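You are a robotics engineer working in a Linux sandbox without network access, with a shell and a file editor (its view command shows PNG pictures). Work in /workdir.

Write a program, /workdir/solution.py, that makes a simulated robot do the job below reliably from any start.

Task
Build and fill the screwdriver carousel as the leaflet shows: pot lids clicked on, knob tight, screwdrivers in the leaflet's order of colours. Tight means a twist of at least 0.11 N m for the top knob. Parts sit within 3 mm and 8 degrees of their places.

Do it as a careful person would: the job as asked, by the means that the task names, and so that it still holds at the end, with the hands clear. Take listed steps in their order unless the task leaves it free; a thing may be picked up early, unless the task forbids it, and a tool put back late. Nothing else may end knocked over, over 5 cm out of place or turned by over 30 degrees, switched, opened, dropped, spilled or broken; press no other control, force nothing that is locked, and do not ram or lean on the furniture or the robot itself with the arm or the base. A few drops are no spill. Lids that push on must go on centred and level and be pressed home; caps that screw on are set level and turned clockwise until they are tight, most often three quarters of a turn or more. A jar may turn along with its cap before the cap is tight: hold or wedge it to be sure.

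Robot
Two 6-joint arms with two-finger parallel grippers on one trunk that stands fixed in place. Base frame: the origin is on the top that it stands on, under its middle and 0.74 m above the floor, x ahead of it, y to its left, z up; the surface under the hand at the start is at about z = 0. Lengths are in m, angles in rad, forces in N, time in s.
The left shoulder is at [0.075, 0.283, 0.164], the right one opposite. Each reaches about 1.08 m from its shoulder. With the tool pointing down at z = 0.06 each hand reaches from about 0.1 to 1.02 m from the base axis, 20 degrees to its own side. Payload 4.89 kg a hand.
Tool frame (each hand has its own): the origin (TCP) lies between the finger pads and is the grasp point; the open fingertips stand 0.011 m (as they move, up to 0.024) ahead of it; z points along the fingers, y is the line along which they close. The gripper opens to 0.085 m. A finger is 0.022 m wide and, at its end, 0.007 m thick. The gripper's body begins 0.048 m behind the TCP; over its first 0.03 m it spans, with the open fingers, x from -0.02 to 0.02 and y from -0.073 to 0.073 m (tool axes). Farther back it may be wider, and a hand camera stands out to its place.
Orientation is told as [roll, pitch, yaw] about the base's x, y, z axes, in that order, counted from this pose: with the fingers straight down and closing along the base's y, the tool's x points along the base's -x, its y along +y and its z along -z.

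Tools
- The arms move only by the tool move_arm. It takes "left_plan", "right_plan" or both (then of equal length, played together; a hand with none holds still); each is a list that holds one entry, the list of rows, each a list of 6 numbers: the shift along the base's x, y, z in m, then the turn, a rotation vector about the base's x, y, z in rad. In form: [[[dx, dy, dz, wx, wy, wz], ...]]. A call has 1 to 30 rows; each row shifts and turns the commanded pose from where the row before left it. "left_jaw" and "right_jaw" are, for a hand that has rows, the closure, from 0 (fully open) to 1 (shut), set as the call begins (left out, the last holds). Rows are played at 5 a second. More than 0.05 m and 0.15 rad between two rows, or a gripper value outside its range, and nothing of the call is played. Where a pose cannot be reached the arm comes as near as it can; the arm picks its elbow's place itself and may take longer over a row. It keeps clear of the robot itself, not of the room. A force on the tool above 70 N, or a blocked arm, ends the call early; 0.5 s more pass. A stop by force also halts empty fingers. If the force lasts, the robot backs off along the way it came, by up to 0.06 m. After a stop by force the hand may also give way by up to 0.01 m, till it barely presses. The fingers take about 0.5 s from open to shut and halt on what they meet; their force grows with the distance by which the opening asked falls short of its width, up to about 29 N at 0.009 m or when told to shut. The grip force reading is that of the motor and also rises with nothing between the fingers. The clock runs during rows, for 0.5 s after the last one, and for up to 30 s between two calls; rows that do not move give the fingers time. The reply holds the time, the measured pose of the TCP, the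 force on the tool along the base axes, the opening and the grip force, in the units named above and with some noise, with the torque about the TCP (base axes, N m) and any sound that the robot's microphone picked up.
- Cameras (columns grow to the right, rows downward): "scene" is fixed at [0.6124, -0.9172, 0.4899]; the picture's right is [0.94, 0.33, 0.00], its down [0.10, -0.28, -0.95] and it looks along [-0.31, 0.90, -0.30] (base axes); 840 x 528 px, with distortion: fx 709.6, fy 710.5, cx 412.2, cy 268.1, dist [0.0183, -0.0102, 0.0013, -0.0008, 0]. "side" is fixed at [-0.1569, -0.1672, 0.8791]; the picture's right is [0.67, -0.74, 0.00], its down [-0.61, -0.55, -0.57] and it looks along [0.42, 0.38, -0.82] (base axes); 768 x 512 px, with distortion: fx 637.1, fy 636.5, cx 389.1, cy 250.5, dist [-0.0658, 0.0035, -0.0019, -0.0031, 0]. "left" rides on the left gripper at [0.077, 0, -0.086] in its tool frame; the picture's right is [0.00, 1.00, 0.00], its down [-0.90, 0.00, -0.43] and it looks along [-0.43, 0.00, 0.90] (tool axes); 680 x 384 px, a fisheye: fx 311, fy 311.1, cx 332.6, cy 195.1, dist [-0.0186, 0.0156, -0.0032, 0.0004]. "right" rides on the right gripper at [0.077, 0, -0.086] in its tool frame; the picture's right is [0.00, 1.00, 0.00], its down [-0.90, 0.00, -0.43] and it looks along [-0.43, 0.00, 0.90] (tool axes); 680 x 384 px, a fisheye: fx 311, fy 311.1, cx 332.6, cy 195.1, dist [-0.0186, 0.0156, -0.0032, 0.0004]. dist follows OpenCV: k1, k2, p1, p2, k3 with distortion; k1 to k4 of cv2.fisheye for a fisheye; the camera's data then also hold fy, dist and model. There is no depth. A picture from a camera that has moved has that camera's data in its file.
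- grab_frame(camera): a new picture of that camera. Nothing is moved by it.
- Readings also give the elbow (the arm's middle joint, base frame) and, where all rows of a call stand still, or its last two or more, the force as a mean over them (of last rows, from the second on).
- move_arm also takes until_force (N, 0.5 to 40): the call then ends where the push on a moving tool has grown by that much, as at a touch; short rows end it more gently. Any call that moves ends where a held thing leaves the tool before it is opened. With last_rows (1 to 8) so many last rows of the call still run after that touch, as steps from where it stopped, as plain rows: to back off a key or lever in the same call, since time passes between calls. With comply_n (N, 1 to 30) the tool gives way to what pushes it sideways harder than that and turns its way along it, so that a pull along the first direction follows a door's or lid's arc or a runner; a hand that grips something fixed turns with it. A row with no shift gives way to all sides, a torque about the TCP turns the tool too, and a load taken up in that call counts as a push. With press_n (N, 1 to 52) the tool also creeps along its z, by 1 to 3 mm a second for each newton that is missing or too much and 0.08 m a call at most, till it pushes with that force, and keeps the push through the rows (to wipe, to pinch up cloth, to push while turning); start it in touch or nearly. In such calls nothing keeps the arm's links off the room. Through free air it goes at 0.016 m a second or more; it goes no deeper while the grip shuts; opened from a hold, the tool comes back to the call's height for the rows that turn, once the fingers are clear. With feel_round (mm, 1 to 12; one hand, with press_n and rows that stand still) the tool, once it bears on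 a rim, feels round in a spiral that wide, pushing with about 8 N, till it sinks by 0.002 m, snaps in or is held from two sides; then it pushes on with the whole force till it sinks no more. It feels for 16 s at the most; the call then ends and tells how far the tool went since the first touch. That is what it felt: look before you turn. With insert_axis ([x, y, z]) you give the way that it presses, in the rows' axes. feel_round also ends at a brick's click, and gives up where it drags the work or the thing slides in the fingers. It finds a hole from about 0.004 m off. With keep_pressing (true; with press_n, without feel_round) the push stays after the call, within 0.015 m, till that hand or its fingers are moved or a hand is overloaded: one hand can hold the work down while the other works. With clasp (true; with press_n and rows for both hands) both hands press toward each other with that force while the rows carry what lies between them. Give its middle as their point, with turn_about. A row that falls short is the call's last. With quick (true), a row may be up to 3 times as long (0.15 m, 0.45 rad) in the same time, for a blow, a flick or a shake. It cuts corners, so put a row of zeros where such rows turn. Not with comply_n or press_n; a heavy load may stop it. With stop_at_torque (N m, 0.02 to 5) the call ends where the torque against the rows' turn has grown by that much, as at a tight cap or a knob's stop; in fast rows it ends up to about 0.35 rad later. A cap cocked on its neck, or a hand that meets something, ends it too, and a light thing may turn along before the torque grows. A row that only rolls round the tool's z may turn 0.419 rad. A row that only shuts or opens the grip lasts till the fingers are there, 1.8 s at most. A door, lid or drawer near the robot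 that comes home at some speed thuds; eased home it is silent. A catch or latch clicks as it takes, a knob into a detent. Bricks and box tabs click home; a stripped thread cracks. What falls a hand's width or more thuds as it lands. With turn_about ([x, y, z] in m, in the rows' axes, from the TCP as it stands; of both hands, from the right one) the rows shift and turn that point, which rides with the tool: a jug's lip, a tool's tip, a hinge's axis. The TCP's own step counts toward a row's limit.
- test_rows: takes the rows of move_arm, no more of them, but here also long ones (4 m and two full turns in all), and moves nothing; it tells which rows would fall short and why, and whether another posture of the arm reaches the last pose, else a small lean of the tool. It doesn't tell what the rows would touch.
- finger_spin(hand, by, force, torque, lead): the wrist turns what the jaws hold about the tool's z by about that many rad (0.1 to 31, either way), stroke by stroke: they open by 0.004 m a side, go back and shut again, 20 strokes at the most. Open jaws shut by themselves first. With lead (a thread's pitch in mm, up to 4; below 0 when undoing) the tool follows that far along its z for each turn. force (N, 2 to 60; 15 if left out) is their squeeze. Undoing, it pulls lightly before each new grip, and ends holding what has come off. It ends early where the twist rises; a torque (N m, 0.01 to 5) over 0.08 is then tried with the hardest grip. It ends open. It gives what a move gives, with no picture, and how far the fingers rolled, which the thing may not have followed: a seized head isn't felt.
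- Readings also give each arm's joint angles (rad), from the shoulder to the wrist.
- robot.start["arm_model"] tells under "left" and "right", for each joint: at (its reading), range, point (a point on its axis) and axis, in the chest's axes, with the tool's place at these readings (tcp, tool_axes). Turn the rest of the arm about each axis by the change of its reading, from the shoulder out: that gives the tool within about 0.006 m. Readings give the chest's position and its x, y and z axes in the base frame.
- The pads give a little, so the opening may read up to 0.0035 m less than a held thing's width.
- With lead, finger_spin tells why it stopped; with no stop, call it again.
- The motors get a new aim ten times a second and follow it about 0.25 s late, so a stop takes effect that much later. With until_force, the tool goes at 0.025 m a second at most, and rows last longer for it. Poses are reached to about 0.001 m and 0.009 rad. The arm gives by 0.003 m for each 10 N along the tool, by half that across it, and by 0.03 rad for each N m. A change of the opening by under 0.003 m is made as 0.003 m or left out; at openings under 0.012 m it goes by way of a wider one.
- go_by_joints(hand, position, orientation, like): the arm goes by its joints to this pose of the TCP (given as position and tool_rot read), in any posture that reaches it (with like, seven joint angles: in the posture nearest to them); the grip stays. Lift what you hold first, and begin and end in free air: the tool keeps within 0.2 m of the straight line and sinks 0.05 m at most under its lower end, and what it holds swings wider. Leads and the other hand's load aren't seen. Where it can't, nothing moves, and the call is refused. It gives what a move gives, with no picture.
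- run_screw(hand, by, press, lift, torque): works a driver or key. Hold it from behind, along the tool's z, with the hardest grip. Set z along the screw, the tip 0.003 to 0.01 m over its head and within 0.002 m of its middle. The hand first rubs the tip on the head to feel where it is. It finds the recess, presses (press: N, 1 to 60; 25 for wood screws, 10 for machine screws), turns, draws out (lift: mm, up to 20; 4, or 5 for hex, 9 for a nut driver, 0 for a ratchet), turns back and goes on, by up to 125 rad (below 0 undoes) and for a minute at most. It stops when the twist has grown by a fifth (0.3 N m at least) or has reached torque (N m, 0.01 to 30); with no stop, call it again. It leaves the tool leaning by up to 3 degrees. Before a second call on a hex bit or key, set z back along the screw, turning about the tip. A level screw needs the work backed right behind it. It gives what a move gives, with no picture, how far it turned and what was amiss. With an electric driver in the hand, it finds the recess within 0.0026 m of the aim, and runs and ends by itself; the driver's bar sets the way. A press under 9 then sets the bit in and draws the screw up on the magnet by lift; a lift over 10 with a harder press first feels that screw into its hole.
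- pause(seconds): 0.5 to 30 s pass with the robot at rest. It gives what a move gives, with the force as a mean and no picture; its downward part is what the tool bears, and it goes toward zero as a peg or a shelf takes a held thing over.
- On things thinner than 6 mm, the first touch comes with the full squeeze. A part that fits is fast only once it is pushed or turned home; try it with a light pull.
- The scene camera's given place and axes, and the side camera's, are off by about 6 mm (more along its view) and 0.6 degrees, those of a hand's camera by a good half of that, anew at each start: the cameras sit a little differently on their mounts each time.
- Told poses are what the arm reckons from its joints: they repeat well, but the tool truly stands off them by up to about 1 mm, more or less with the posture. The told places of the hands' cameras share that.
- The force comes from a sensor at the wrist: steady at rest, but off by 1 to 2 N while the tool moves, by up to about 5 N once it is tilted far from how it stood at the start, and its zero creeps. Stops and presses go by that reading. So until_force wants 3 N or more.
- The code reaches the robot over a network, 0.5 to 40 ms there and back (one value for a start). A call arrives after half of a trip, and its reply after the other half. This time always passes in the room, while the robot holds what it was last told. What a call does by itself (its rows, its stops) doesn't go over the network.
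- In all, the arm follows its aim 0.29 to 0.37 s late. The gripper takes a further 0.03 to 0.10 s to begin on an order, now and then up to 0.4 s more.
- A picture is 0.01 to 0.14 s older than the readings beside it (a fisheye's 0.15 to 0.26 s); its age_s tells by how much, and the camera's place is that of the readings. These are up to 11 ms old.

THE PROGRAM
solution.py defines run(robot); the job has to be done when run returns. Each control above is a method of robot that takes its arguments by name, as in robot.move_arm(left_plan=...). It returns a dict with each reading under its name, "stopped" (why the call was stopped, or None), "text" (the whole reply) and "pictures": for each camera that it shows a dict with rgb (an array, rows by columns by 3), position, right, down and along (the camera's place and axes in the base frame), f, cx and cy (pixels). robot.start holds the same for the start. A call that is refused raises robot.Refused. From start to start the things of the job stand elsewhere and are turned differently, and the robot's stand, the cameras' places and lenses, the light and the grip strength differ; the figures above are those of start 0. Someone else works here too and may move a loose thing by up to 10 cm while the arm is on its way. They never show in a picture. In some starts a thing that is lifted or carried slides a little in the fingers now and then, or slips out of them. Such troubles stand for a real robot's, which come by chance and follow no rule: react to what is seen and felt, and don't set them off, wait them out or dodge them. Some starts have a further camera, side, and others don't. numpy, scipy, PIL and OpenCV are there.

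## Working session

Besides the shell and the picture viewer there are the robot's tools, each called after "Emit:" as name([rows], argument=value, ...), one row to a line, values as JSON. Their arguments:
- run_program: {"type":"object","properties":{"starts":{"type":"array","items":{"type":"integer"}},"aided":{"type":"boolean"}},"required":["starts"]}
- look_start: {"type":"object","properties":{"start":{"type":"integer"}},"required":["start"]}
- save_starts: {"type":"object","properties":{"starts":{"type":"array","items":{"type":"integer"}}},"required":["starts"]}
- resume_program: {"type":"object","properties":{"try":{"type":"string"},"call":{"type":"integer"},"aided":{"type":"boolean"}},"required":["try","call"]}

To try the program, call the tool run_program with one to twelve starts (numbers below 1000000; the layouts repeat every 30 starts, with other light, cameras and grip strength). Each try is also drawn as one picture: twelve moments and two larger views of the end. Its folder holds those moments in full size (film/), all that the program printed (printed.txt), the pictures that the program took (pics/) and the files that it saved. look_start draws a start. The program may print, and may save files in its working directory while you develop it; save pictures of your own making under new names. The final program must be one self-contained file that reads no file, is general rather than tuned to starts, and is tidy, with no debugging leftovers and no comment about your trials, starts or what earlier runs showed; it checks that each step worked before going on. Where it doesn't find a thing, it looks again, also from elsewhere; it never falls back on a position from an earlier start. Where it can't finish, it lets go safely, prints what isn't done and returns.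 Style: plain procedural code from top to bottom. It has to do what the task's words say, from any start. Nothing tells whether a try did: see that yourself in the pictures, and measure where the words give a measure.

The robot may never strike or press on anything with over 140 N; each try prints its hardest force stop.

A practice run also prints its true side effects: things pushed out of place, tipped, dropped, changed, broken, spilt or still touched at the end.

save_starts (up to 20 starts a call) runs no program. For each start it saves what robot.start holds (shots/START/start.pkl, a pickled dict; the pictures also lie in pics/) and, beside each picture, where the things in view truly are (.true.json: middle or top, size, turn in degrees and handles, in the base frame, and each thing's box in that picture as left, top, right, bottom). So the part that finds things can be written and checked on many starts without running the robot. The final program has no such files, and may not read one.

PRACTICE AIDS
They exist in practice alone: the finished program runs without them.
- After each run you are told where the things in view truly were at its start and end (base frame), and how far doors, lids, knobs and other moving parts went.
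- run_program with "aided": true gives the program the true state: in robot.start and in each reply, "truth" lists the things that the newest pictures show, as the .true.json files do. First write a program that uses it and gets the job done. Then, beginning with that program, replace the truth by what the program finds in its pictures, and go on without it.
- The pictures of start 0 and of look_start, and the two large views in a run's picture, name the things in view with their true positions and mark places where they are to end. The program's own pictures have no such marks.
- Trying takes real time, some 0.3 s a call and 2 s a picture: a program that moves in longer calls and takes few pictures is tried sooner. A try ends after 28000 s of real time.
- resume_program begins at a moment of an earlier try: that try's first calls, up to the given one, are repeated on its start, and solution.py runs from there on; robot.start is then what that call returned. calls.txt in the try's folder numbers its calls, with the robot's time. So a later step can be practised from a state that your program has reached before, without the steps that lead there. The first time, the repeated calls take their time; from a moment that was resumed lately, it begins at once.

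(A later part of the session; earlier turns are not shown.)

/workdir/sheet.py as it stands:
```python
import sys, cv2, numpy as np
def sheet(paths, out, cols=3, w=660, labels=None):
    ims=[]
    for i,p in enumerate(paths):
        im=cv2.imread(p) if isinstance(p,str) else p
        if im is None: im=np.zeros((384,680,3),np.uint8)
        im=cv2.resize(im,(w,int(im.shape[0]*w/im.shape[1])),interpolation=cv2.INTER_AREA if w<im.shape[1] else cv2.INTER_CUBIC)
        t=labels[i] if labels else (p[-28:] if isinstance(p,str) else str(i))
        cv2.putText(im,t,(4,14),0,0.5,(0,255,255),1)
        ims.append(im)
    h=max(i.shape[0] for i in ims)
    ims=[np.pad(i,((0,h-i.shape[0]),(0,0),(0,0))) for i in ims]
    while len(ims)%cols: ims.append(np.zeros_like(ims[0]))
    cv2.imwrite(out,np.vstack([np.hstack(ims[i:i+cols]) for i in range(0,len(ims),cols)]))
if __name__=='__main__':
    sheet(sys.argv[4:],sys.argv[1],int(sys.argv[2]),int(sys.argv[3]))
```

View /workdir/v/a.png

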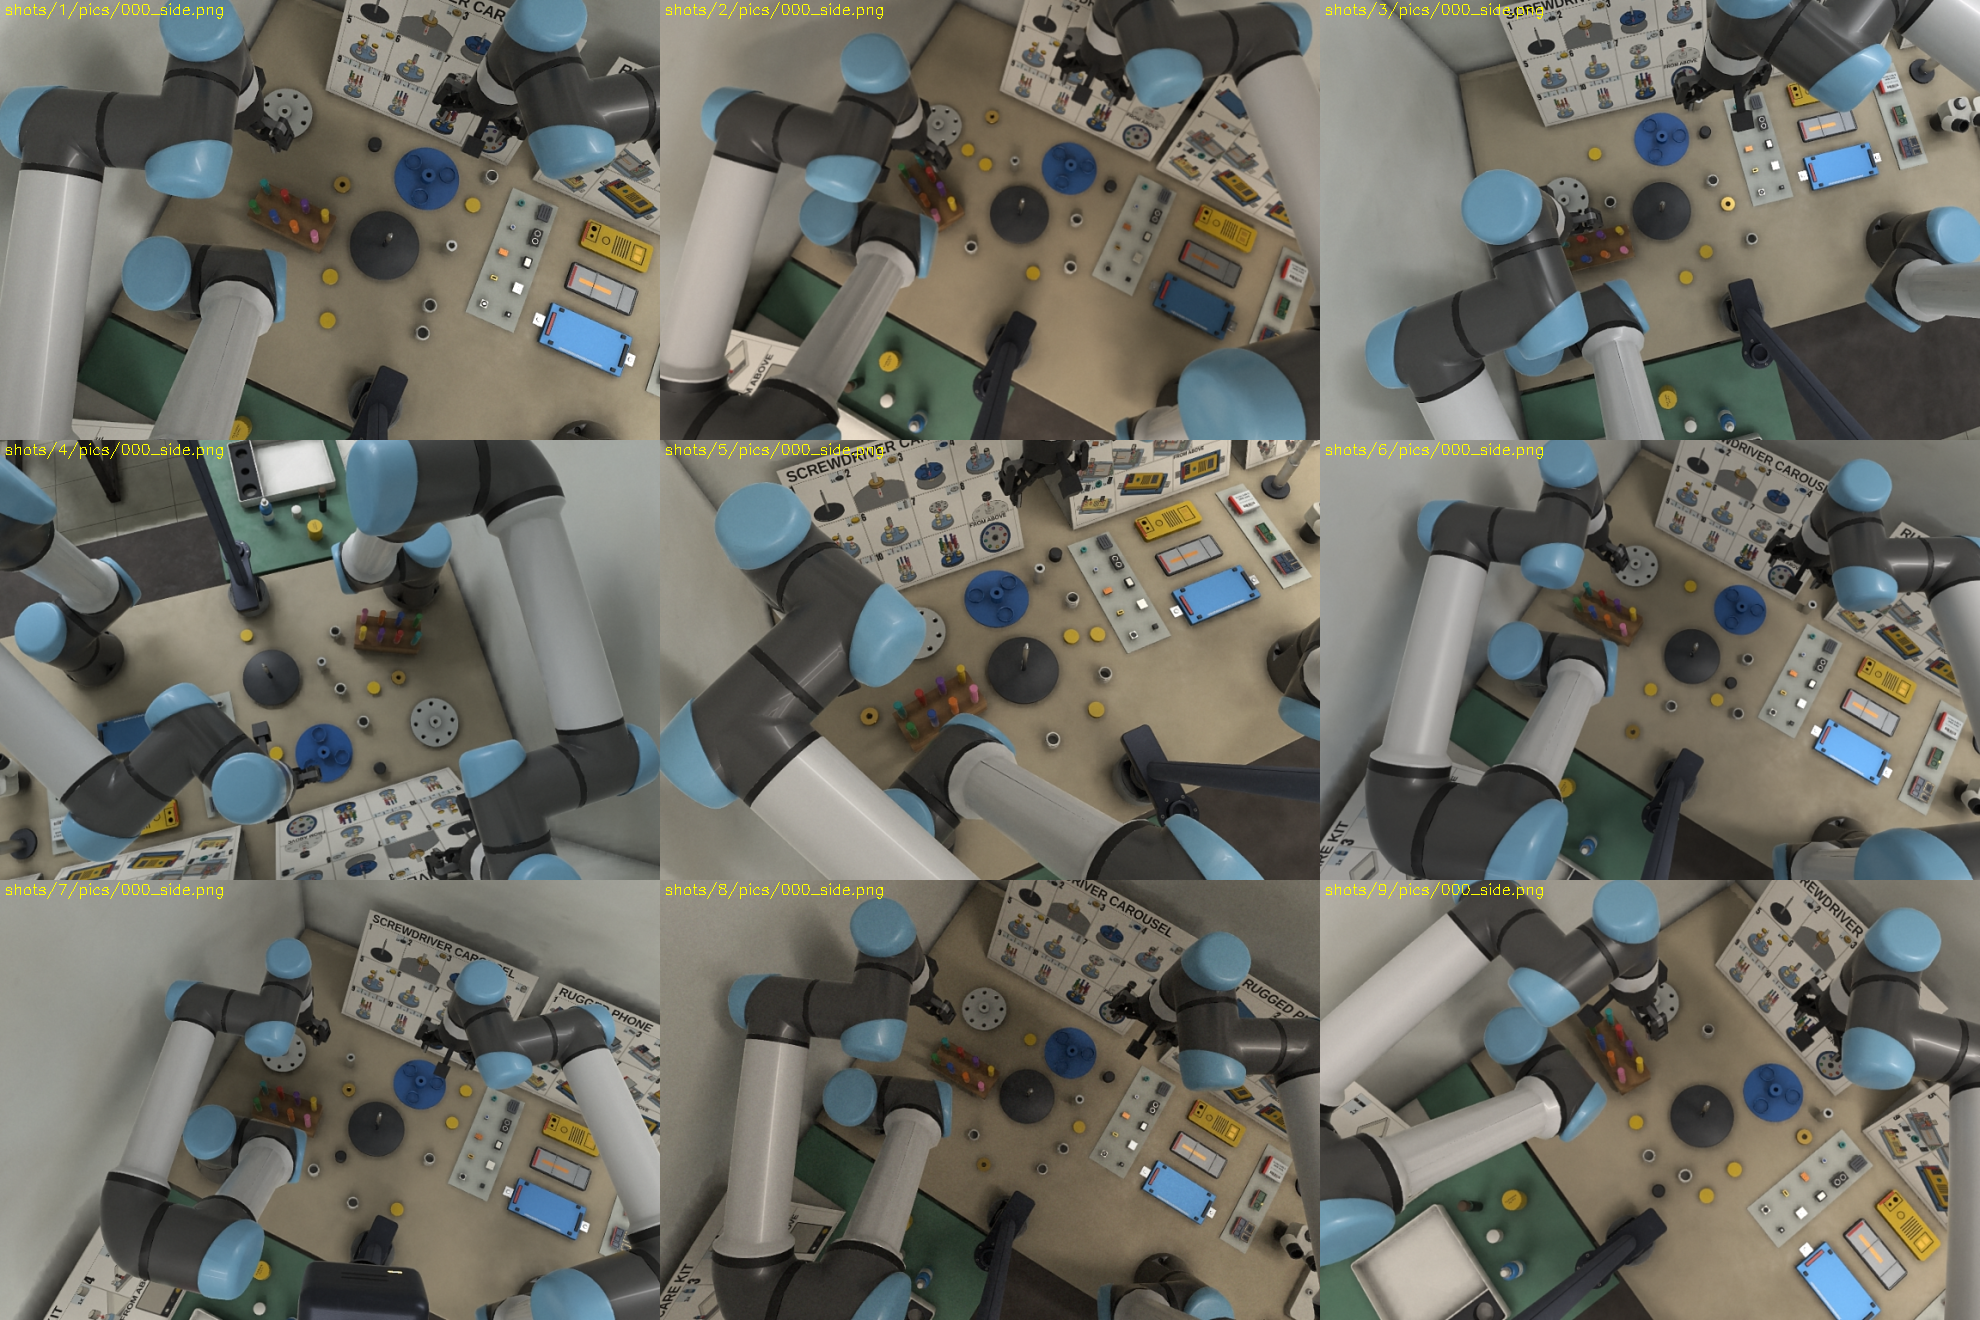

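View /workdir/v/b.png

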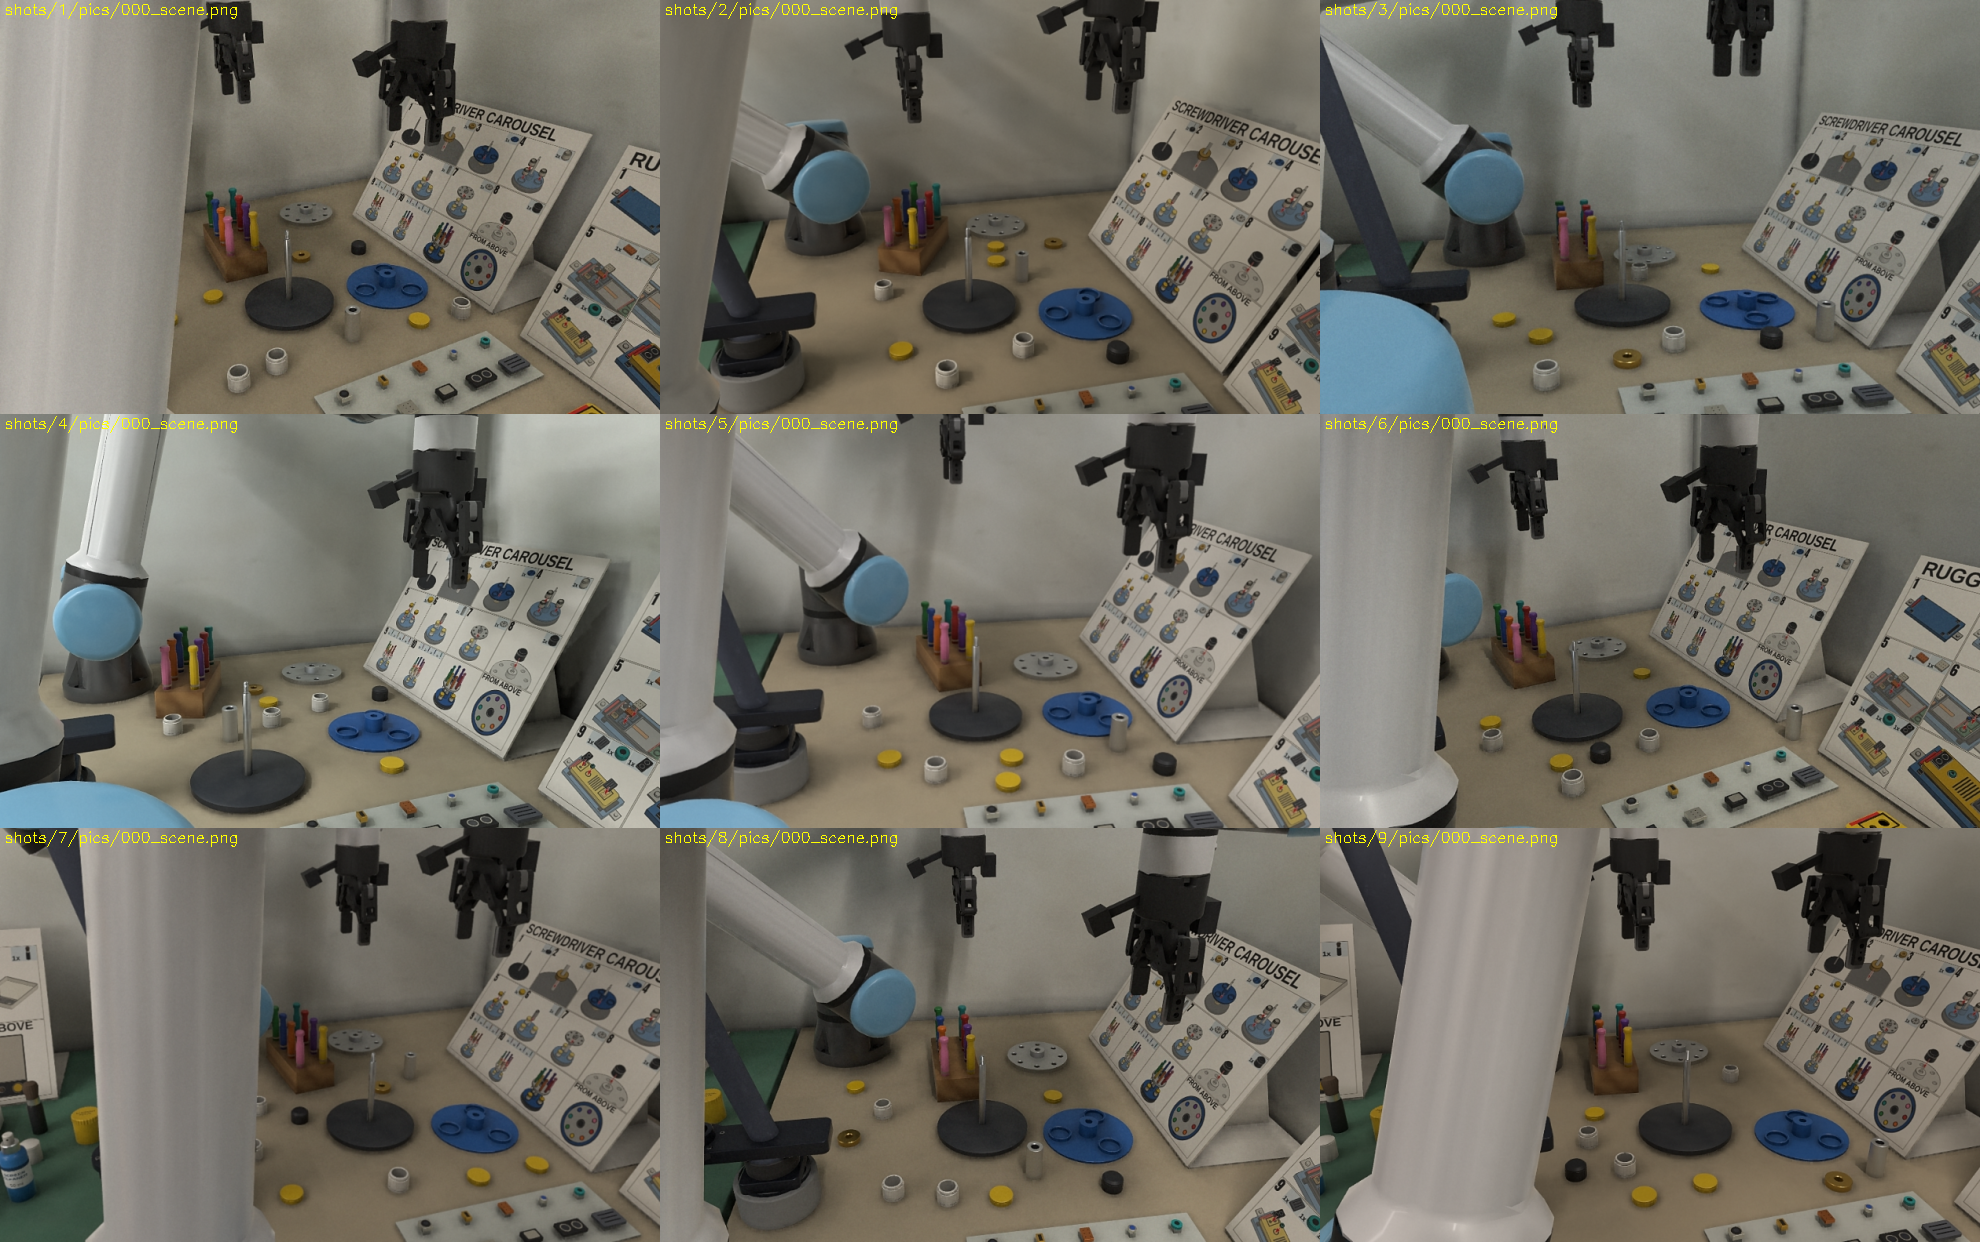

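```bash
cd /workdir; python3 sheet.py v/a.png 2 1000 shots/0/pics/000_{side,scene,left,right}.png; python3 - <<'E'
import json,glob
names={}
for f in glob.glob('/workdir/shots/*/pics/*.true.json'):
    for t in json.load(open(f))['things']:
        names.setdefault(t['name'],set()).add((tuple(t['size']),tuple(t['foot_top_z']),tuple(k for k in t)))
for k,v in names.items(): print(k,v)
E
```

```text
carousel foot {((0.14, 0.14, 0.132), (0.0, 0.132), ('name', 'centre', 'size', 'yaw', 'tilt', 'foot_top_z', 'box'))}
thrust bearing {((0.034, 0.034, 0.009), (0.0, 0.009), ('name', 'centre', 'size', 'yaw', 'tilt', 'foot_top_z')), ((0.034, 0.034, 0.009), (0.0, 0.009), ('name', 'centre', 'size', 'yaw', 'tilt', 'foot_top_z', 'box'))}
lower turntable {((0.136, 0.136, 0.026), (0.0, 0.026), ('name', 'centre', 'size', 'yaw', 'tilt', 'foot_top_z', 'box'))}
screw pot {((0.028, 0.028, 0.024), (0.0, 0.024), ('name', 'centre', 'size', 'yaw', 'tilt', 'foot_top_z', 'box')), ((0.028, 0.028, 0.024), (0.0, 0.024), ('name', 'centre', 'size', 'yaw', 'tilt', 'foot_top_z'))}
column {((0.022, 0.022, 0.049), (0.0, 0.049), ('name', 'centre', 'size', 'yaw', 'tilt', 'foot_top_z', 'box')), ((0.022, 0.022, 0.049), (0.0, 0.049), ('name', 'centre', 'size', 'yaw', 'tilt', 'foot_top_z'))}
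holder disc {((0.116, 0.116, 0.02), (0.0, 0.02), ('name', 'centre', 'size', 'yaw', 'tilt', 'foot_top_z', 'box'))}
red screwdriver {((0.015, 0.015, 0.108), (0.006, 0.114), ('name', 'centre', 'size', 'yaw', 'tilt', 'foot_top_z', 'box')), ((0.015, 0.015, 0.108), (0.006, 0.114), ('name', 'centre', 'size', 'yaw', 'tilt', 'foot_top_z'))}
orange screwdriver {((0.015, 0.015, 0.108), (0.006, 0.114), ('name', 'centre', 'size', 'yaw', 'tilt', 'foot_top_z', 'box')), ((0.015, 0.015, 0.108), (0.006, 0.114), ('name', 'centre', 'size', 'yaw', 'tilt', 'foot_top_z'))}
yellow screwdriver {((0.015, 0.015, 0.108), (0.006, 0.114), ('name', 'centre', 'size', 'yaw', 'tilt', 'foot_top_z', 'box')), ((0.015, 0.015, 0.108), (0.006, 0.114), ('name', 'centre', 'size', 'yaw', 'tilt', 'foot_top_z'))}
green screwdriver {((0.015, 0.015, 0.108), (0.006, 0.114), ('name', 'centre', 'size', 'yaw', 'tilt', 'foot_top_z', 'box')), ((0.015, 0.015, 0.108), (0.006, 0.114), ('name', 'centre', 'size', 'yaw', 'tilt', 'foot_top_z'))}
teal screwdriver {((0.015, 0.015, 0.108), (0.006, 0.114), ('name', 'centre', 'size', 'yaw', 'tilt', 'foot_top_z', 'box')), ((0.015, 0.015, 0.108), (0.006, 0.114), ('name', 'centre', 'size', 'yaw', 'tilt', 'foot_top_z'))}
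blue screwdriver {((0.015, 0.015, 0.108), (0.006, 0.114), ('name', 'centre', 'size', 'yaw', 'tilt', 'foot_top_z', 'box')), ((0.015, 0.015, 0.108), (0.006, 0.114), ('name', 'centre', 'size', 'yaw', 'tilt', 'foot_top_z'))}
purple screwdriver {((0.015, 0.015, 0.108), (0.006, 0.114), ('name', 'centre', 'size', 'yaw', 'tilt', 'foot_top_z', 'box')), ((0.015, 0.015, 0.108), (0.006, 0.114), ('name', 'centre', 'size', 'yaw', 'tilt', 'foot_top_z'))}
pink screwdriver {((0.015, 0.015, 0.108), (0.006, 0.114), ('name', 'centre', 'size', 'yaw', 'tilt', 'foot_top_z', 'box')), ((0.015, 0.015, 0.108), (0.006, 0.114), ('name', 'centre', 'size', 'yaw', 'tilt', 'foot_top_z'))}
```

View /workdir/v/a.png

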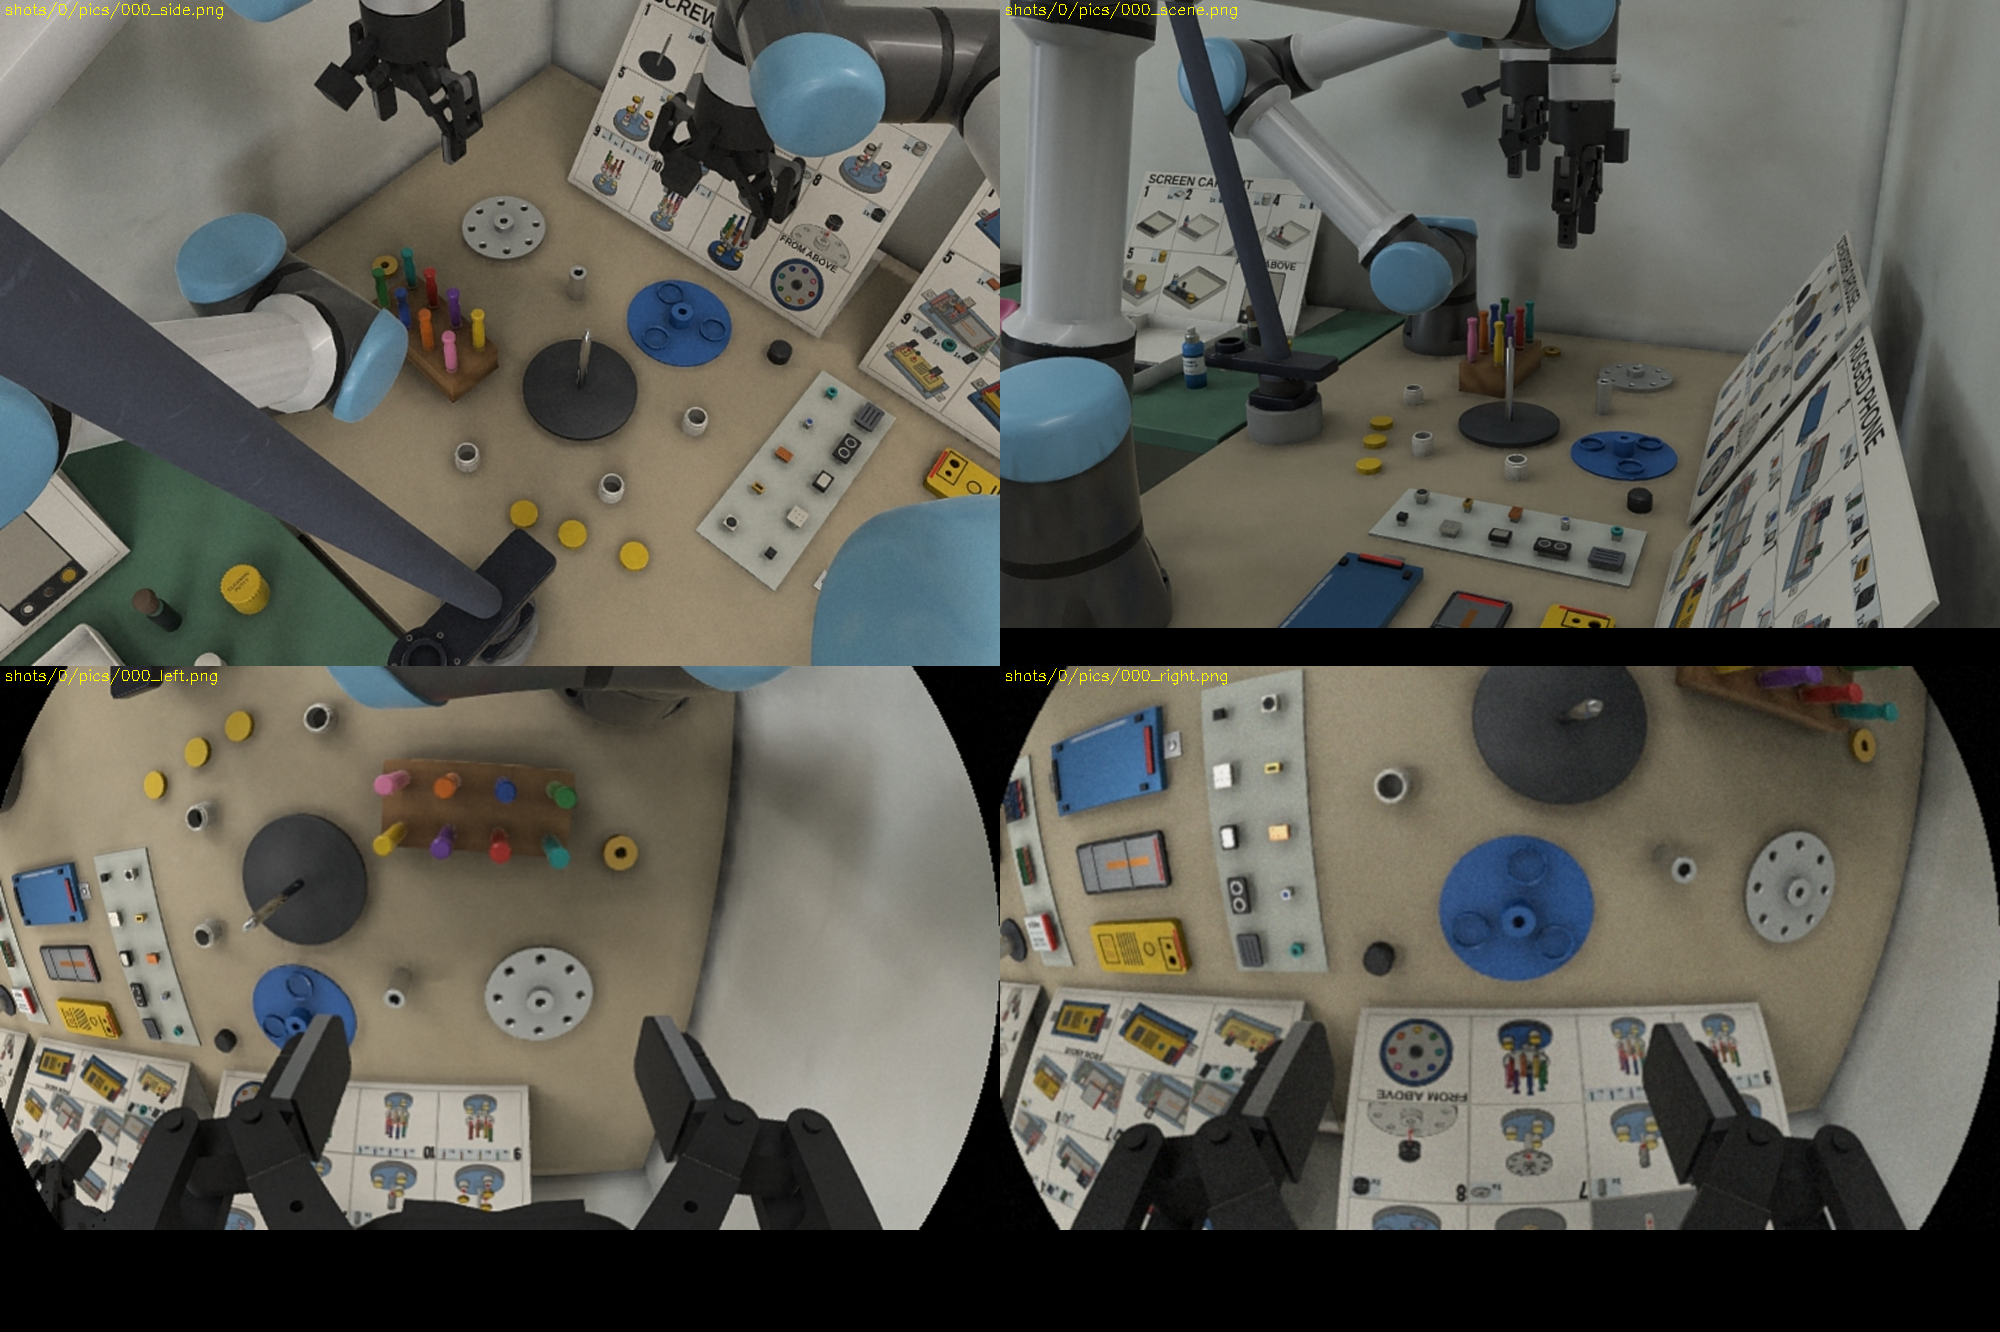

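```bash
cd /workdir; cat > geo.py <<'E'
import numpy as np, cv2, json, pickle
def loadpic(base):
    d=json.load(open(base+'.json'))
    p={k:(np.array(v) if isinstance(v,list) else v) for k,v in d.items()}
    p['rgb']=cv2.imread(base+'.png')[:,:,::-1].copy()
    return p
def project(p,P):
    P=np.asarray(P,float)
    R=np.array([p['right'],p['down'],p['along']])
    q=(P-p['position'])@R.T
    x,y,z=q[...,0],q[...,1],q[...,2]
    k=p['dist']
    if p['model']=='fisheye':
        r=np.hypot(x,y)+1e-12
        t=np.arctan2(r,z); t2=t*t
        d=t*(1+t2*(k[0]+t2*(k[1]+t2*(k[2]+t2*k[3]))))
        u,v=x/r*d,y/r*d
    else:
        a,b=x/z,y/z; r2=a*a+b*b
        s=1+r2*(k[0]+r2*(k[1]+r2*k[4]))
        u=a*s+2*k[2]*a*b+k[3]*(r2+2*a*a); v=b*s+k[2]*(r2+2*b*b)+2*k[3]*a*b
    return np.stack([p['f']*u+p['cx'],p['fy']*v+p['cy']],-1)
def ray(p,uv):
    uv=np.asarray(uv,float)
    K=np.array([[p['f'],0,p['cx']],[0,p['fy'],p['cy']],[0,0,1]])
    if p['model']=='fisheye':
        n=cv2.fisheye.undistortPoints(uv.reshape(-1,1,2),K,np.array(p['dist'],float)).reshape(-1,2)
    else:
        n=cv2.undistortPoints(uv.reshape(-1,1,2),K,np.array(p['dist'],float)).reshape(-1,2)
    d=np.c_[n,np.ones(len(n))]@np.array([p['right'],p['down'],p['along']])
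    d/=np.linalg.norm(d,axis=1)[:,None]
    return d.reshape(uv.shape[:-1]+(3,))
def onz(p,uv,z=0):
    d=ray(p,uv); return p['position']+d*((z-p['position'][2])/d[...,2])[...,None]
def tri(pairs):
    A=np.zeros((3,3));b=np.zeros(3)
    for p,uv in pairs:
        d=ray(p,uv); M=np.eye(3)-np.outer(d,d); A+=M; b+=M@p['position']
    return np.linalg.solve(A,b)
def plane(p,o,ex,ey,w,h,res):
    a,b=np.meshgrid((np.arange(w)-w/2+.5)*res,(np.arange(h)-h/2+.5)*res)
    P=np.asarray(o)+a[...,None]*np.asarray(ex)+b[...,None]*np.asarray(ey)
    uv=project(p,P).astype(np.float32)
    return cv2.remap(p['rgb'],uv[...,0],uv[...,1],cv2.INTER_CUBIC)
E
python3 - <<'E'
from geo import *
sd=loadpic('shots/0/pics/000_side'); sc=loadpic('shots/0/pics/000_scene')
print(onz(sd,[438,138]),onz(sd,[628,259]))
print(onz(sc,[580,440]))
d=ray(sc,[712,195]); 
for y in (0.38,0.4,0.42): print(sc['position']+d*(y-sc['position'][1])/d[1])
print('wall corner',onz(sd,[552*.768,62*.768]), onz(sd,[300*.768,245*.768]))
print(tri([(sd,[556*.768,560*.768]),(sc,[338*.84,358*.84])]))
E
```

```text
[0.55488663 0.34837654 0.        ] [ 5.53132530e-01 -6.90742804e-02 -1.11022302e-16]
[ 0.55162159 -0.07606209  0.        ]
[0.70446348 0.38       0.24489642]
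[0.7058829  0.4        0.24111899]
[0.70730232 0.42       0.23734157]
wall corner [0.74649272 0.54527189 0.        ] [0.20632085 0.54661128 0.        ]
[ 0.08041306 -0.01806764  0.11041044]
```

```bash
cd /workdir; cat > xlib.py <<'E'
import numpy as np, cv2, pickle, time
from scipy.spatial.transform import Rotation as Rot
R0=np.diag([-1.,1,-1])
S={}
def Rof(rpy): return Rot.from_euler('xyz',rpy).as_matrix()@R0
def pose(h): return np.array(S['r'][h+'_position']),Rof(S['r'][h+'_tool_rot'])
def show(h,tag=''):
    r=S['r']; print(tag,'t',r['t'],h,r[h+'_position'],r[h+'_tool_rot'],'F',r[h+'_contact_force'],'T',r[h+'_wrist_torque'],'w',r[h+'_width'],r[h+'_grip_force'],r['stopped'],list(r.get('pictures',{})))
def go(h,p,rpy=None,jaw=None,step=0.04,still=1,**kw):
    p0,Ra=pose(h)
    Rb=Ra if rpy is None else Rof(rpy)
    d=np.array(p)-p0; w=Rot.from_matrix(Rb@Ra.T).as_rotvec()
    n=int(max(1,np.ceil(np.linalg.norm(d)/step),np.ceil(np.linalg.norm(w)/0.14)))
    rows=[list(map(float,np.r_[d/n,w/n]))]*n+[[0.]*6]*still
    while rows:
        a={h+'_plan':[rows[:30]]}; rows=rows[30:]
        if jaw is not None: a[h+'_jaw']=jaw
        S['r']=S['robot'].move_arm(**a,**kw)
        if S['r']['stopped']: break
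    show(h,'go '+str(np.round(p,4)))
    return S['r']
def snap(c,name=None):
    r=S['robot'].grab_frame(camera=c)
    p=r['pictures'][c]
    if name: pickle.dump(p,open(name+'.pkl','wb'))
    return p
E
cat xlib.py > solution.py; cat >> solution.py <<'E'
def run(robot):
    S['robot']=robot; S['r']=robot.start
    print(dir(robot))
    n=np.array([-0.866,0,0.5]); up=np.array([0.5,0,0.866])
    def view(h,y,s,dist,name):
        rpy=[0,-np.radians(52),0]; R=Rof(rpy)
        c=np.array([0.555,y,0])+up*s+n*dist
        go(h,c-R@np.array([0.077,0,-0.086]),rpy,still=3)
        snap(h,name)
    go('left',[0.3,0.40,0.35])
    print(S['r']['text'])
    view('right',0.09,0.21,0.25,'all')
    for y in (0.09,-0.015):
        for s in ((0.24,0.155,0.07) if y>0 else (0.07,0.155,0.24)):
            view('right',y,s,0.145,'p_%d_%d'%(y*1000,s*1000))
    go('right',[0.4,-0.25,0.35],[0,0,0])
    go('left',[0.48,0.30,0.35])
    for y in (0.295,0.19):
        for s in ((0.24,0.155,0.07) if y>0.2 else (0.07,0.155,0.24)):
            view('left',y,s,0.145,'p_%d_%d'%(y*1000,s*1000))
    r=robot.grab_frame(camera='scene'); print(r['text'], r.keys())
E
```

```text
(no output)
```

Emit:
run_program(starts=[0])

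```text
start 0: the program ran to its end; ended at 33 s after 30 calls; force stops 0; side effects: none; picture: runs/003_start0/film.png
truly, at the start (base frame, m): carousel foot middle [0.284, 0.112, 0.066], turned -91.0 degrees; thrust bearing middle [0.257, 0.428, 0.005], turned -68.0 degrees; lower turntable middle [0.45, 0.08, 0.013], turned -98.0 degrees; screw pot middle [0.204, 0.001, 0.012], turned -152.0 degrees; screw pot middle [0.124, 0.148, 0.012], turned 164.0 degrees; screw pot middle [0.338, -0.02, 0.012], turned 102.0 degrees; column middle [0.395, 0.209, 0.025], turned -65.0 degrees; holder disc middle [0.416, 0.356, 0.01], turned 137.0 degrees; red screwdriver middle [0.236, 0.311, 0.06], turned -94.0 degrees; orange screwdriver middle [0.189, 0.272, 0.06], turned -94.0 degrees; yellow screwdriver middle [0.229, 0.227, 0.06], turned -94.0 degrees; green screwdriver middle [0.195, 0.356, 0.06], turned -94.0 degrees; teal screwdriver middle [0.239, 0.352, 0.06], turned -94.0 degrees; blue screwdriver middle [0.192, 0.314, 0.06], turned -94.0 degrees; purple screwdriver middle [0.232, 0.269, 0.06], turned -94.0 degrees; pink screwdriver middle [0.185, 0.23, 0.06], turned -94.0 degrees
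truly, at the end (base frame, m): carousel foot middle [0.284, 0.112, 0.066], turned -91.0 degrees; thrust bearing middle [0.257, 0.428, 0.005], turned -68.0 degrees; lower turntable middle [0.45, 0.08, 0.013], turned -98.0 degrees; screw pot middle [0.204, 0.001, 0.012], turned -152.0 degrees; screw pot middle [0.124, 0.148, 0.012], turned 164.0 degrees; screw pot middle [0.338, -0.02, 0.012], turned 102.0 degrees; column middle [0.395, 0.209, 0.025], turned -65.0 degrees; holder disc middle [0.416, 0.356, 0.01], turned 137.0 degrees; red screwdriver middle [0.237, 0.311, 0.06], turned -95.0 degrees; orange screwdriver middle [0.19, 0.273, 0.06], turned -94.0 degrees; yellow screwdriver middle [0.23, 0.227, 0.06], turned -95.0 degrees; green screwdriver middle [0.197, 0.357, 0.06], turned -95.0 degrees; teal screwdriver middle [0.24, 0.353, 0.06], turned -95.0 degrees; blue screwdriver middle [0.193, 0.315, 0.06], turned -94.0 degrees; purple screwdriver middle [0.233, 0.269, 0.06], turned -95.0 degrees; pink screwdriver middle [0.186, 0.231, 0.06], turned -95.0 degrees
, -0.3679, 0.583]
left joints allow a turn about the tool's z of: [2.443, -3.491]
the left upper arm leant on something, up to 6 N
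chest position: [-0.0, -0.0001, 0.164]
chest axes: [[1.0, 0.0, 0.0], [0.0, 1.0, 0.0], [0.0, 0.0, 1.0]]
go [0.5587 0.09   0.3146] t 4.2 right [0.558, 0.0899, 0.3145] [-0.005, -0.907, 0.004] F [2.3, -1.6, 0.0] T [0.1, 0.24, 0.26] w 0.0851 0.0 None []
go [0.6646 0.09   0.2881] t 6.1 right [0.6649, 0.0903, 0.2881] [0.009, -0.908, -0.011] F [2.6, -1.7, 0.2] T [0.12, 0.29, 0.27] w 0.0851 0.1 None []
go [0.6221 0.09   0.2145] t 8.0 right [0.6218, 0.0893, 0.215] [-0.002, -0.909, 0.0] F [3.0, -1.6, 0.0] T [0.12, 0.31, 0.29] w 0.0851 0.1 None []
go [0.5796 0.09   0.1408] t 9.9 right [0.5793, 0.0901, 0.1407] [-0.002, -0.908, 0.007] F [2.5, -1.9, 0.1] T [0.15, 0.27, 0.31] w 0.0851 0.0 None []
go [ 0.5796 -0.015   0.1408] t 11.8 right [0.5798, -0.0147, 0.1409] [-0.003, -0.907, 0.0] F [2.4, -1.4, -0.4] T [0.1, 0.22, 0.24] w 0.0851 0.1 None []
go [ 0.6221 -0.015   0.2145] t 13.7 right [0.6219, -0.0153, 0.2141] [-0.003, -0.907, 0.0] F [2.6, -1.5, 0.0] T [0.09, 0.26, 0.25] w 0.0851 0.0 None []
go [ 0.6646 -0.015   0.2881] t 15.6 right [0.6649, -0.0145, 0.2881] [0.003, -0.904, 0.0] F [2.4, -1.6, 0.2] T [0.1, 0.28, 0.26] w 0.0851 0.0 None []
go [ 0.4  -0.25  0.35] t 18.5 right [0.4002, -0.2499, 0.3505] [0.005, -0.002, 0.002] F [0.3, 0.4, -0.2] T [-0.05, 0.06, 0.0] w 0.0851 0.1 None []
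go [0.48 0.3  0.35] t 20.6 left [0.4807, 0.299, 0.3497] [0.002, 0.002, 0.0] F [0.1, 0.3, -0.3] T [-0.04, 0.0, 0.0] w 0.0851 0.2 None []
go [0.6646 0.295  0.2881] t 23.2 left [0.664, 0.295, 0.2882] [0.007, -0.908, -0.004] F [1.0, 0.1, 1.3] T [-0.04, 0.19, -0.01] w 0.0851 0.1 None []
go [0.6221 0.295  0.2145] t 25.1 left [0.6225, 0.295, 0.2148] [-0.007, -0.911, 0.007] F [1.9, 0.6, 1.7] T [-0.08, 0.33, -0.09] w 0.0851 0.1 None []
go [0.5796 0.295  0.1408] t 27.0 left [0.5797, 0.2949, 0.1406] [0.005, -0.907, -0.012] F [1.9, 0.3, 1.6] T [-0.05, 0.32, -0.04] w 0.0851 0.1 None []
go [0.5796 0.19   0.1408] t 28.9 left [0.5796, 0.19, 0.141] [-0.005, -0.909, 0.007] F [1.7, 0.4, 1.2] T [-0.05, 0.26, -0.06] w 0.0851 0.1 None []
go [0.6221 0.19   0.2145] t 30.8 left [0.6218, 0.1902, 0.2145] [-0.005, -0.906, 0.007] F [1.6, 0.0, 0.9] T [-0.02, 0.19, -0.02] w 0.0851 0.1 None []
go [0.6646 0.19   0.2881] t 32.7 left [0.6654, 0.1896, 0.2879] [0.009, -0.902, -0.012] F [1.5, 0.5, 0.5] T [-0.08, 0.16, -0.09] w 0.0851 0.1 None []
taken dict_keys(['stopped', 'text', 'taken', 'pictures'])
```

```bash
cd /workdir; ls runs/003_start0 runs/003_start0/*/ | head -80; head -50 runs/003_start0/printed.txt; cat runs/003_start0/calls.txt | head; python3 - <<'E'
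from geo import *
import glob
from sheet import sheet
up=np.array([0.5,0,0.866])
d='runs/003_start0/'
f=lambda n: pickle.load(open(glob.glob(d+'**/'+n+'.pkl',recursive=True)[0],'rb'))
cv2.imwrite('v/all.png',cv2.resize(f('all')['rgb'][::-1,::-1,::-1],None,fx=2.5,fy=2.5,interpolation=cv2.INTER_CUBIC))
rows=[]
for s in (0.24,0.155,0.07):
    row=[]
    for y in (0.295,0.19,0.09,-0.015):
        p=f('p_%d_%d'%(y*1000,s*1000))
        row.append(plane(p,np.array([0.555,y,0])+up*(s-0.015),[0,-1,0],-up,500,480,0.00024)[:,:,::-1])
    rows.append(np.hstack(row))
cv2.imwrite('v/a.png',np.vstack(rows))
E
```

```text
runs/003_start0:
all.pkl
calls.txt
film
film.png
p_-15_155.pkl
p_-15_240.pkl
p_-15_70.pkl
p_190_155.pkl
p_190_240.pkl
p_190_70.pkl
p_295_155.pkl
p_295_240.pkl
p_295_70.pkl
p_90_155.pkl
p_90_240.pkl
p_90_70.pkl
pics
printed.txt
solution.py

runs/003_start0/film/:
00_0s.png
01_6s.png
02_6s.png
03_12s.png
04_18s.png
05_18s.png
06_25s.png
07_25s.png
08_31s.png
09_33s.png
10_33s.png
11_33s.png

runs/003_start0/pics/:
000_left.json
000_left.png
000_right.json
000_right.png
000_scene.json
000_scene.png
000_side.json
000_side.png
003_right.json
003_right.png
006_right.json
006_right.png
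008_right.json
008_right.png
010_right.json
010_right.png
013_right.json
013_right.png
015_right.json
015_right.png
017_right.json
017_right.png
022_left.json
022_left.png
025_left.json
025_left.png
027_left.json
027_left.png
029_left.json
029_left.png
032_left.json
032_left.png
034_left.json
034_left.png
035_scene.json
035_scene.png
['Refused', '__class__', '__delattr__', '__dict__', '__dir__', '__doc__', '__eq__', '__firstlineno__', '__format__', '__ge__', '__getattr__', '__getattribute__', '__getstate__', '__gt__', '__hash__', '__init__', '__init_subclass__', '__le__', '__lt__', '__module__', '__ne__', '__new__', '__reduce__', '__reduce_ex__', '__repr__', '__setattr__', '__sizeof__', '__static_attributes__', '__str__', '__subclasshook__', '__weakref__', '_answer', '_n', 'start']
go [0.3  0.4  0.35] t 1.5 left [0.2997, 0.4009, 0.3498] [0.0, 0.002, 0.0] F [-0.3, 0.0, -0.3] T [0.01, -0.07, 0.0] w 0.0851 0.1 None []
t: 1.5
left_position: [0.2997, 0.4009, 0.3498]
left_tool_rot: [0.0, 0.002, 0.0]
left_contact_force: [-0.3, 0.0, -0.3]
left_wrist_torque: [0.01, -0.07, 0.0]
left_width: 0.0851
left_grip_force: 0.1
left_joint angles: [-0.51, -0.71, 0.0, 2.007, 1.297, 1.571, -0.511]
left_elbow: [-0.178, 0.2791, 0.4862]
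right_position: [0.385, 0.0549, 0.2938]
right_tool_rot: [0.002, -0.002, 0.0]
right_contact_force: [0.0, -0.2, 0.0]
right_wrist_torque: [0.02, 0.0, 0.0]
right_width: 0.0851
right_grip_force: 0.1
right_joint angles: [0.737, 0.166, 0.0, 1.527, 1.695, 1.571, 0.737]
right_elbow: [0.1071, -0.3679, 0.583]
left joints allow a turn about the tool's z of: [2.443, -3.491]
the left upper arm leant on something, up to 6 N
chest position: [-0.0, -0.0001, 0.164]
chest axes: [[1.0, 0.0, 0.0], [0.0, 1.0, 0.0], [0.0, 0.0, 1.0]]
go [0.5587 0.09   0.3146] t 4.2 right [0.558, 0.0899, 0.3145] [-0.005, -0.907, 0.004] F [2.3, -1.6, 0.0] T [0.1, 0.24, 0.26] w 0.0851 0.0 None []
go [0.6646 0.09   0.2881] t 6.1 right [0.6649, 0.0903, 0.2881] [0.009, -0.908, -0.011] F [2.6, -1.7, 0.2] T [0.12, 0.29, 0.27] w 0.0851 0.1 None []
go [0.6221 0.09   0.2145] t 8.0 right [0.6218, 0.0893, 0.215] [-0.002, -0.909, 0.0] F [3.0, -1.6, 0.0] T [0.12, 0.31, 0.29] w 0.0851 0.1 None []
go [0.5796 0.09   0.1408] t 9.9 right [0.5793, 0.0901, 0.1407] [-0.002, -0.908, 0.007] F [2.5, -1.9, 0.1] T [0.15, 0.27, 0.31] w 0.0851 0.0 None []
go [ 0.5796 -0.015   0.1408] t 11.8 right [0.5798, -0.0147, 0.1409] [-0.003, -0.907, 0.0] F [2.4, -1.4, -0.4] T [0.1, 0.22, 0.24] w 0.0851 0.1 None []
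go [ 0.6221 -0.015   0.2145] t 13.7 right [0.6219, -0.0153, 0.2141] [-0.003, -0.907, 0.0] F [2.6, -1.5, 0.0] T [0.09, 0.26, 0.25] w 0.0851 0.0 None []
go [ 0.6646 -0.015   0.2881] t 15.6 right [0.6649, -0.0145, 0.2881] [0.003, -0.904, 0.0] F [2.4, -1.6, 0.2] T [0.1, 0.28, 0.26] w 0.0851 0.0 None []
go [ 0.4  -0.25  0.35] t 18.5 right [0.4002, -0.2499, 0.3505] [0.005, -0.002, 0.002] F [0.3, 0.4, -0.2] T [-0.05, 0.06, 0.0] w 0.0851 0.1 None []
go [0.48 0.3  0.35] t 20.6 left [0.4807, 0.299, 0.3497] [0.002, 0.002, 0.0] F [0.1, 0.3, -0.3] T [-0.04, 0.0, 0.0] w 0.0851 0.2 None []
go [0.6646 0.295  0.2881] t 23.2 left [0.664, 0.295, 0.2882] [0.007, -0.908, -0.004] F [1.0, 0.1, 1.3] T [-0.04, 0.19, -0.01] w 0.0851 0.1 None []
go [0.6221 0.295  0.2145] t 25.1 left [0.6225, 0.295, 0.2148] [-0.007, -0.911, 0.007] F [1.9, 0.6, 1.7] T [-0.08, 0.33, -0.09] w 0.0851 0.1 None []
go [0.5796 0.295  0.1408] t 27.0 left [0.5797, 0.2949, 0.1406] [0.005, -0.907, -0.012] F [1.9, 0.3, 1.6] T [-0.05, 0.32, -0.04] w 0.0851 0.1 None []
go [0.5796 0.19   0.1408] t 28.9 left [0.5796, 0.19, 0.141] [-0.005, -0.909, 0.007] F [1.7, 0.4, 1.2] T [-0.05, 0.26, -0.06] w 0.0851 0.1 None []
go [0.6221 0.19   0.2145] t 30.8 left [0.6218, 0.1902, 0.2145] [-0.005, -0.906, 0.007] F [1.6, 0.0, 0.9] T [-0.02, 0.19, -0.02] w 0.0851 0.1 None []
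go [0.6646 0.19   0.2881] t 32.7 left [0.6654, 0.1896, 0.2879] [0.009, -0.902, -0.012] F [1.5, 0.5, 0.5] T [-0.08, 0.16, -0.09] w 0.0851 0.1 None []
taken dict_keys(['stopped', 'text', 'taken', 'pictures'])
1 1.5 s move_arm
2 4.2 s move_arm
3 4.2 s grab_frame
4 6.1 s move_arm
5 6.1 s grab_frame
6 8.0 s move_arm
7 8.0 s grab_frame
8 9.9 s move_arm
9 9.9 s grab_frame
10 11.8 s move_arm
```

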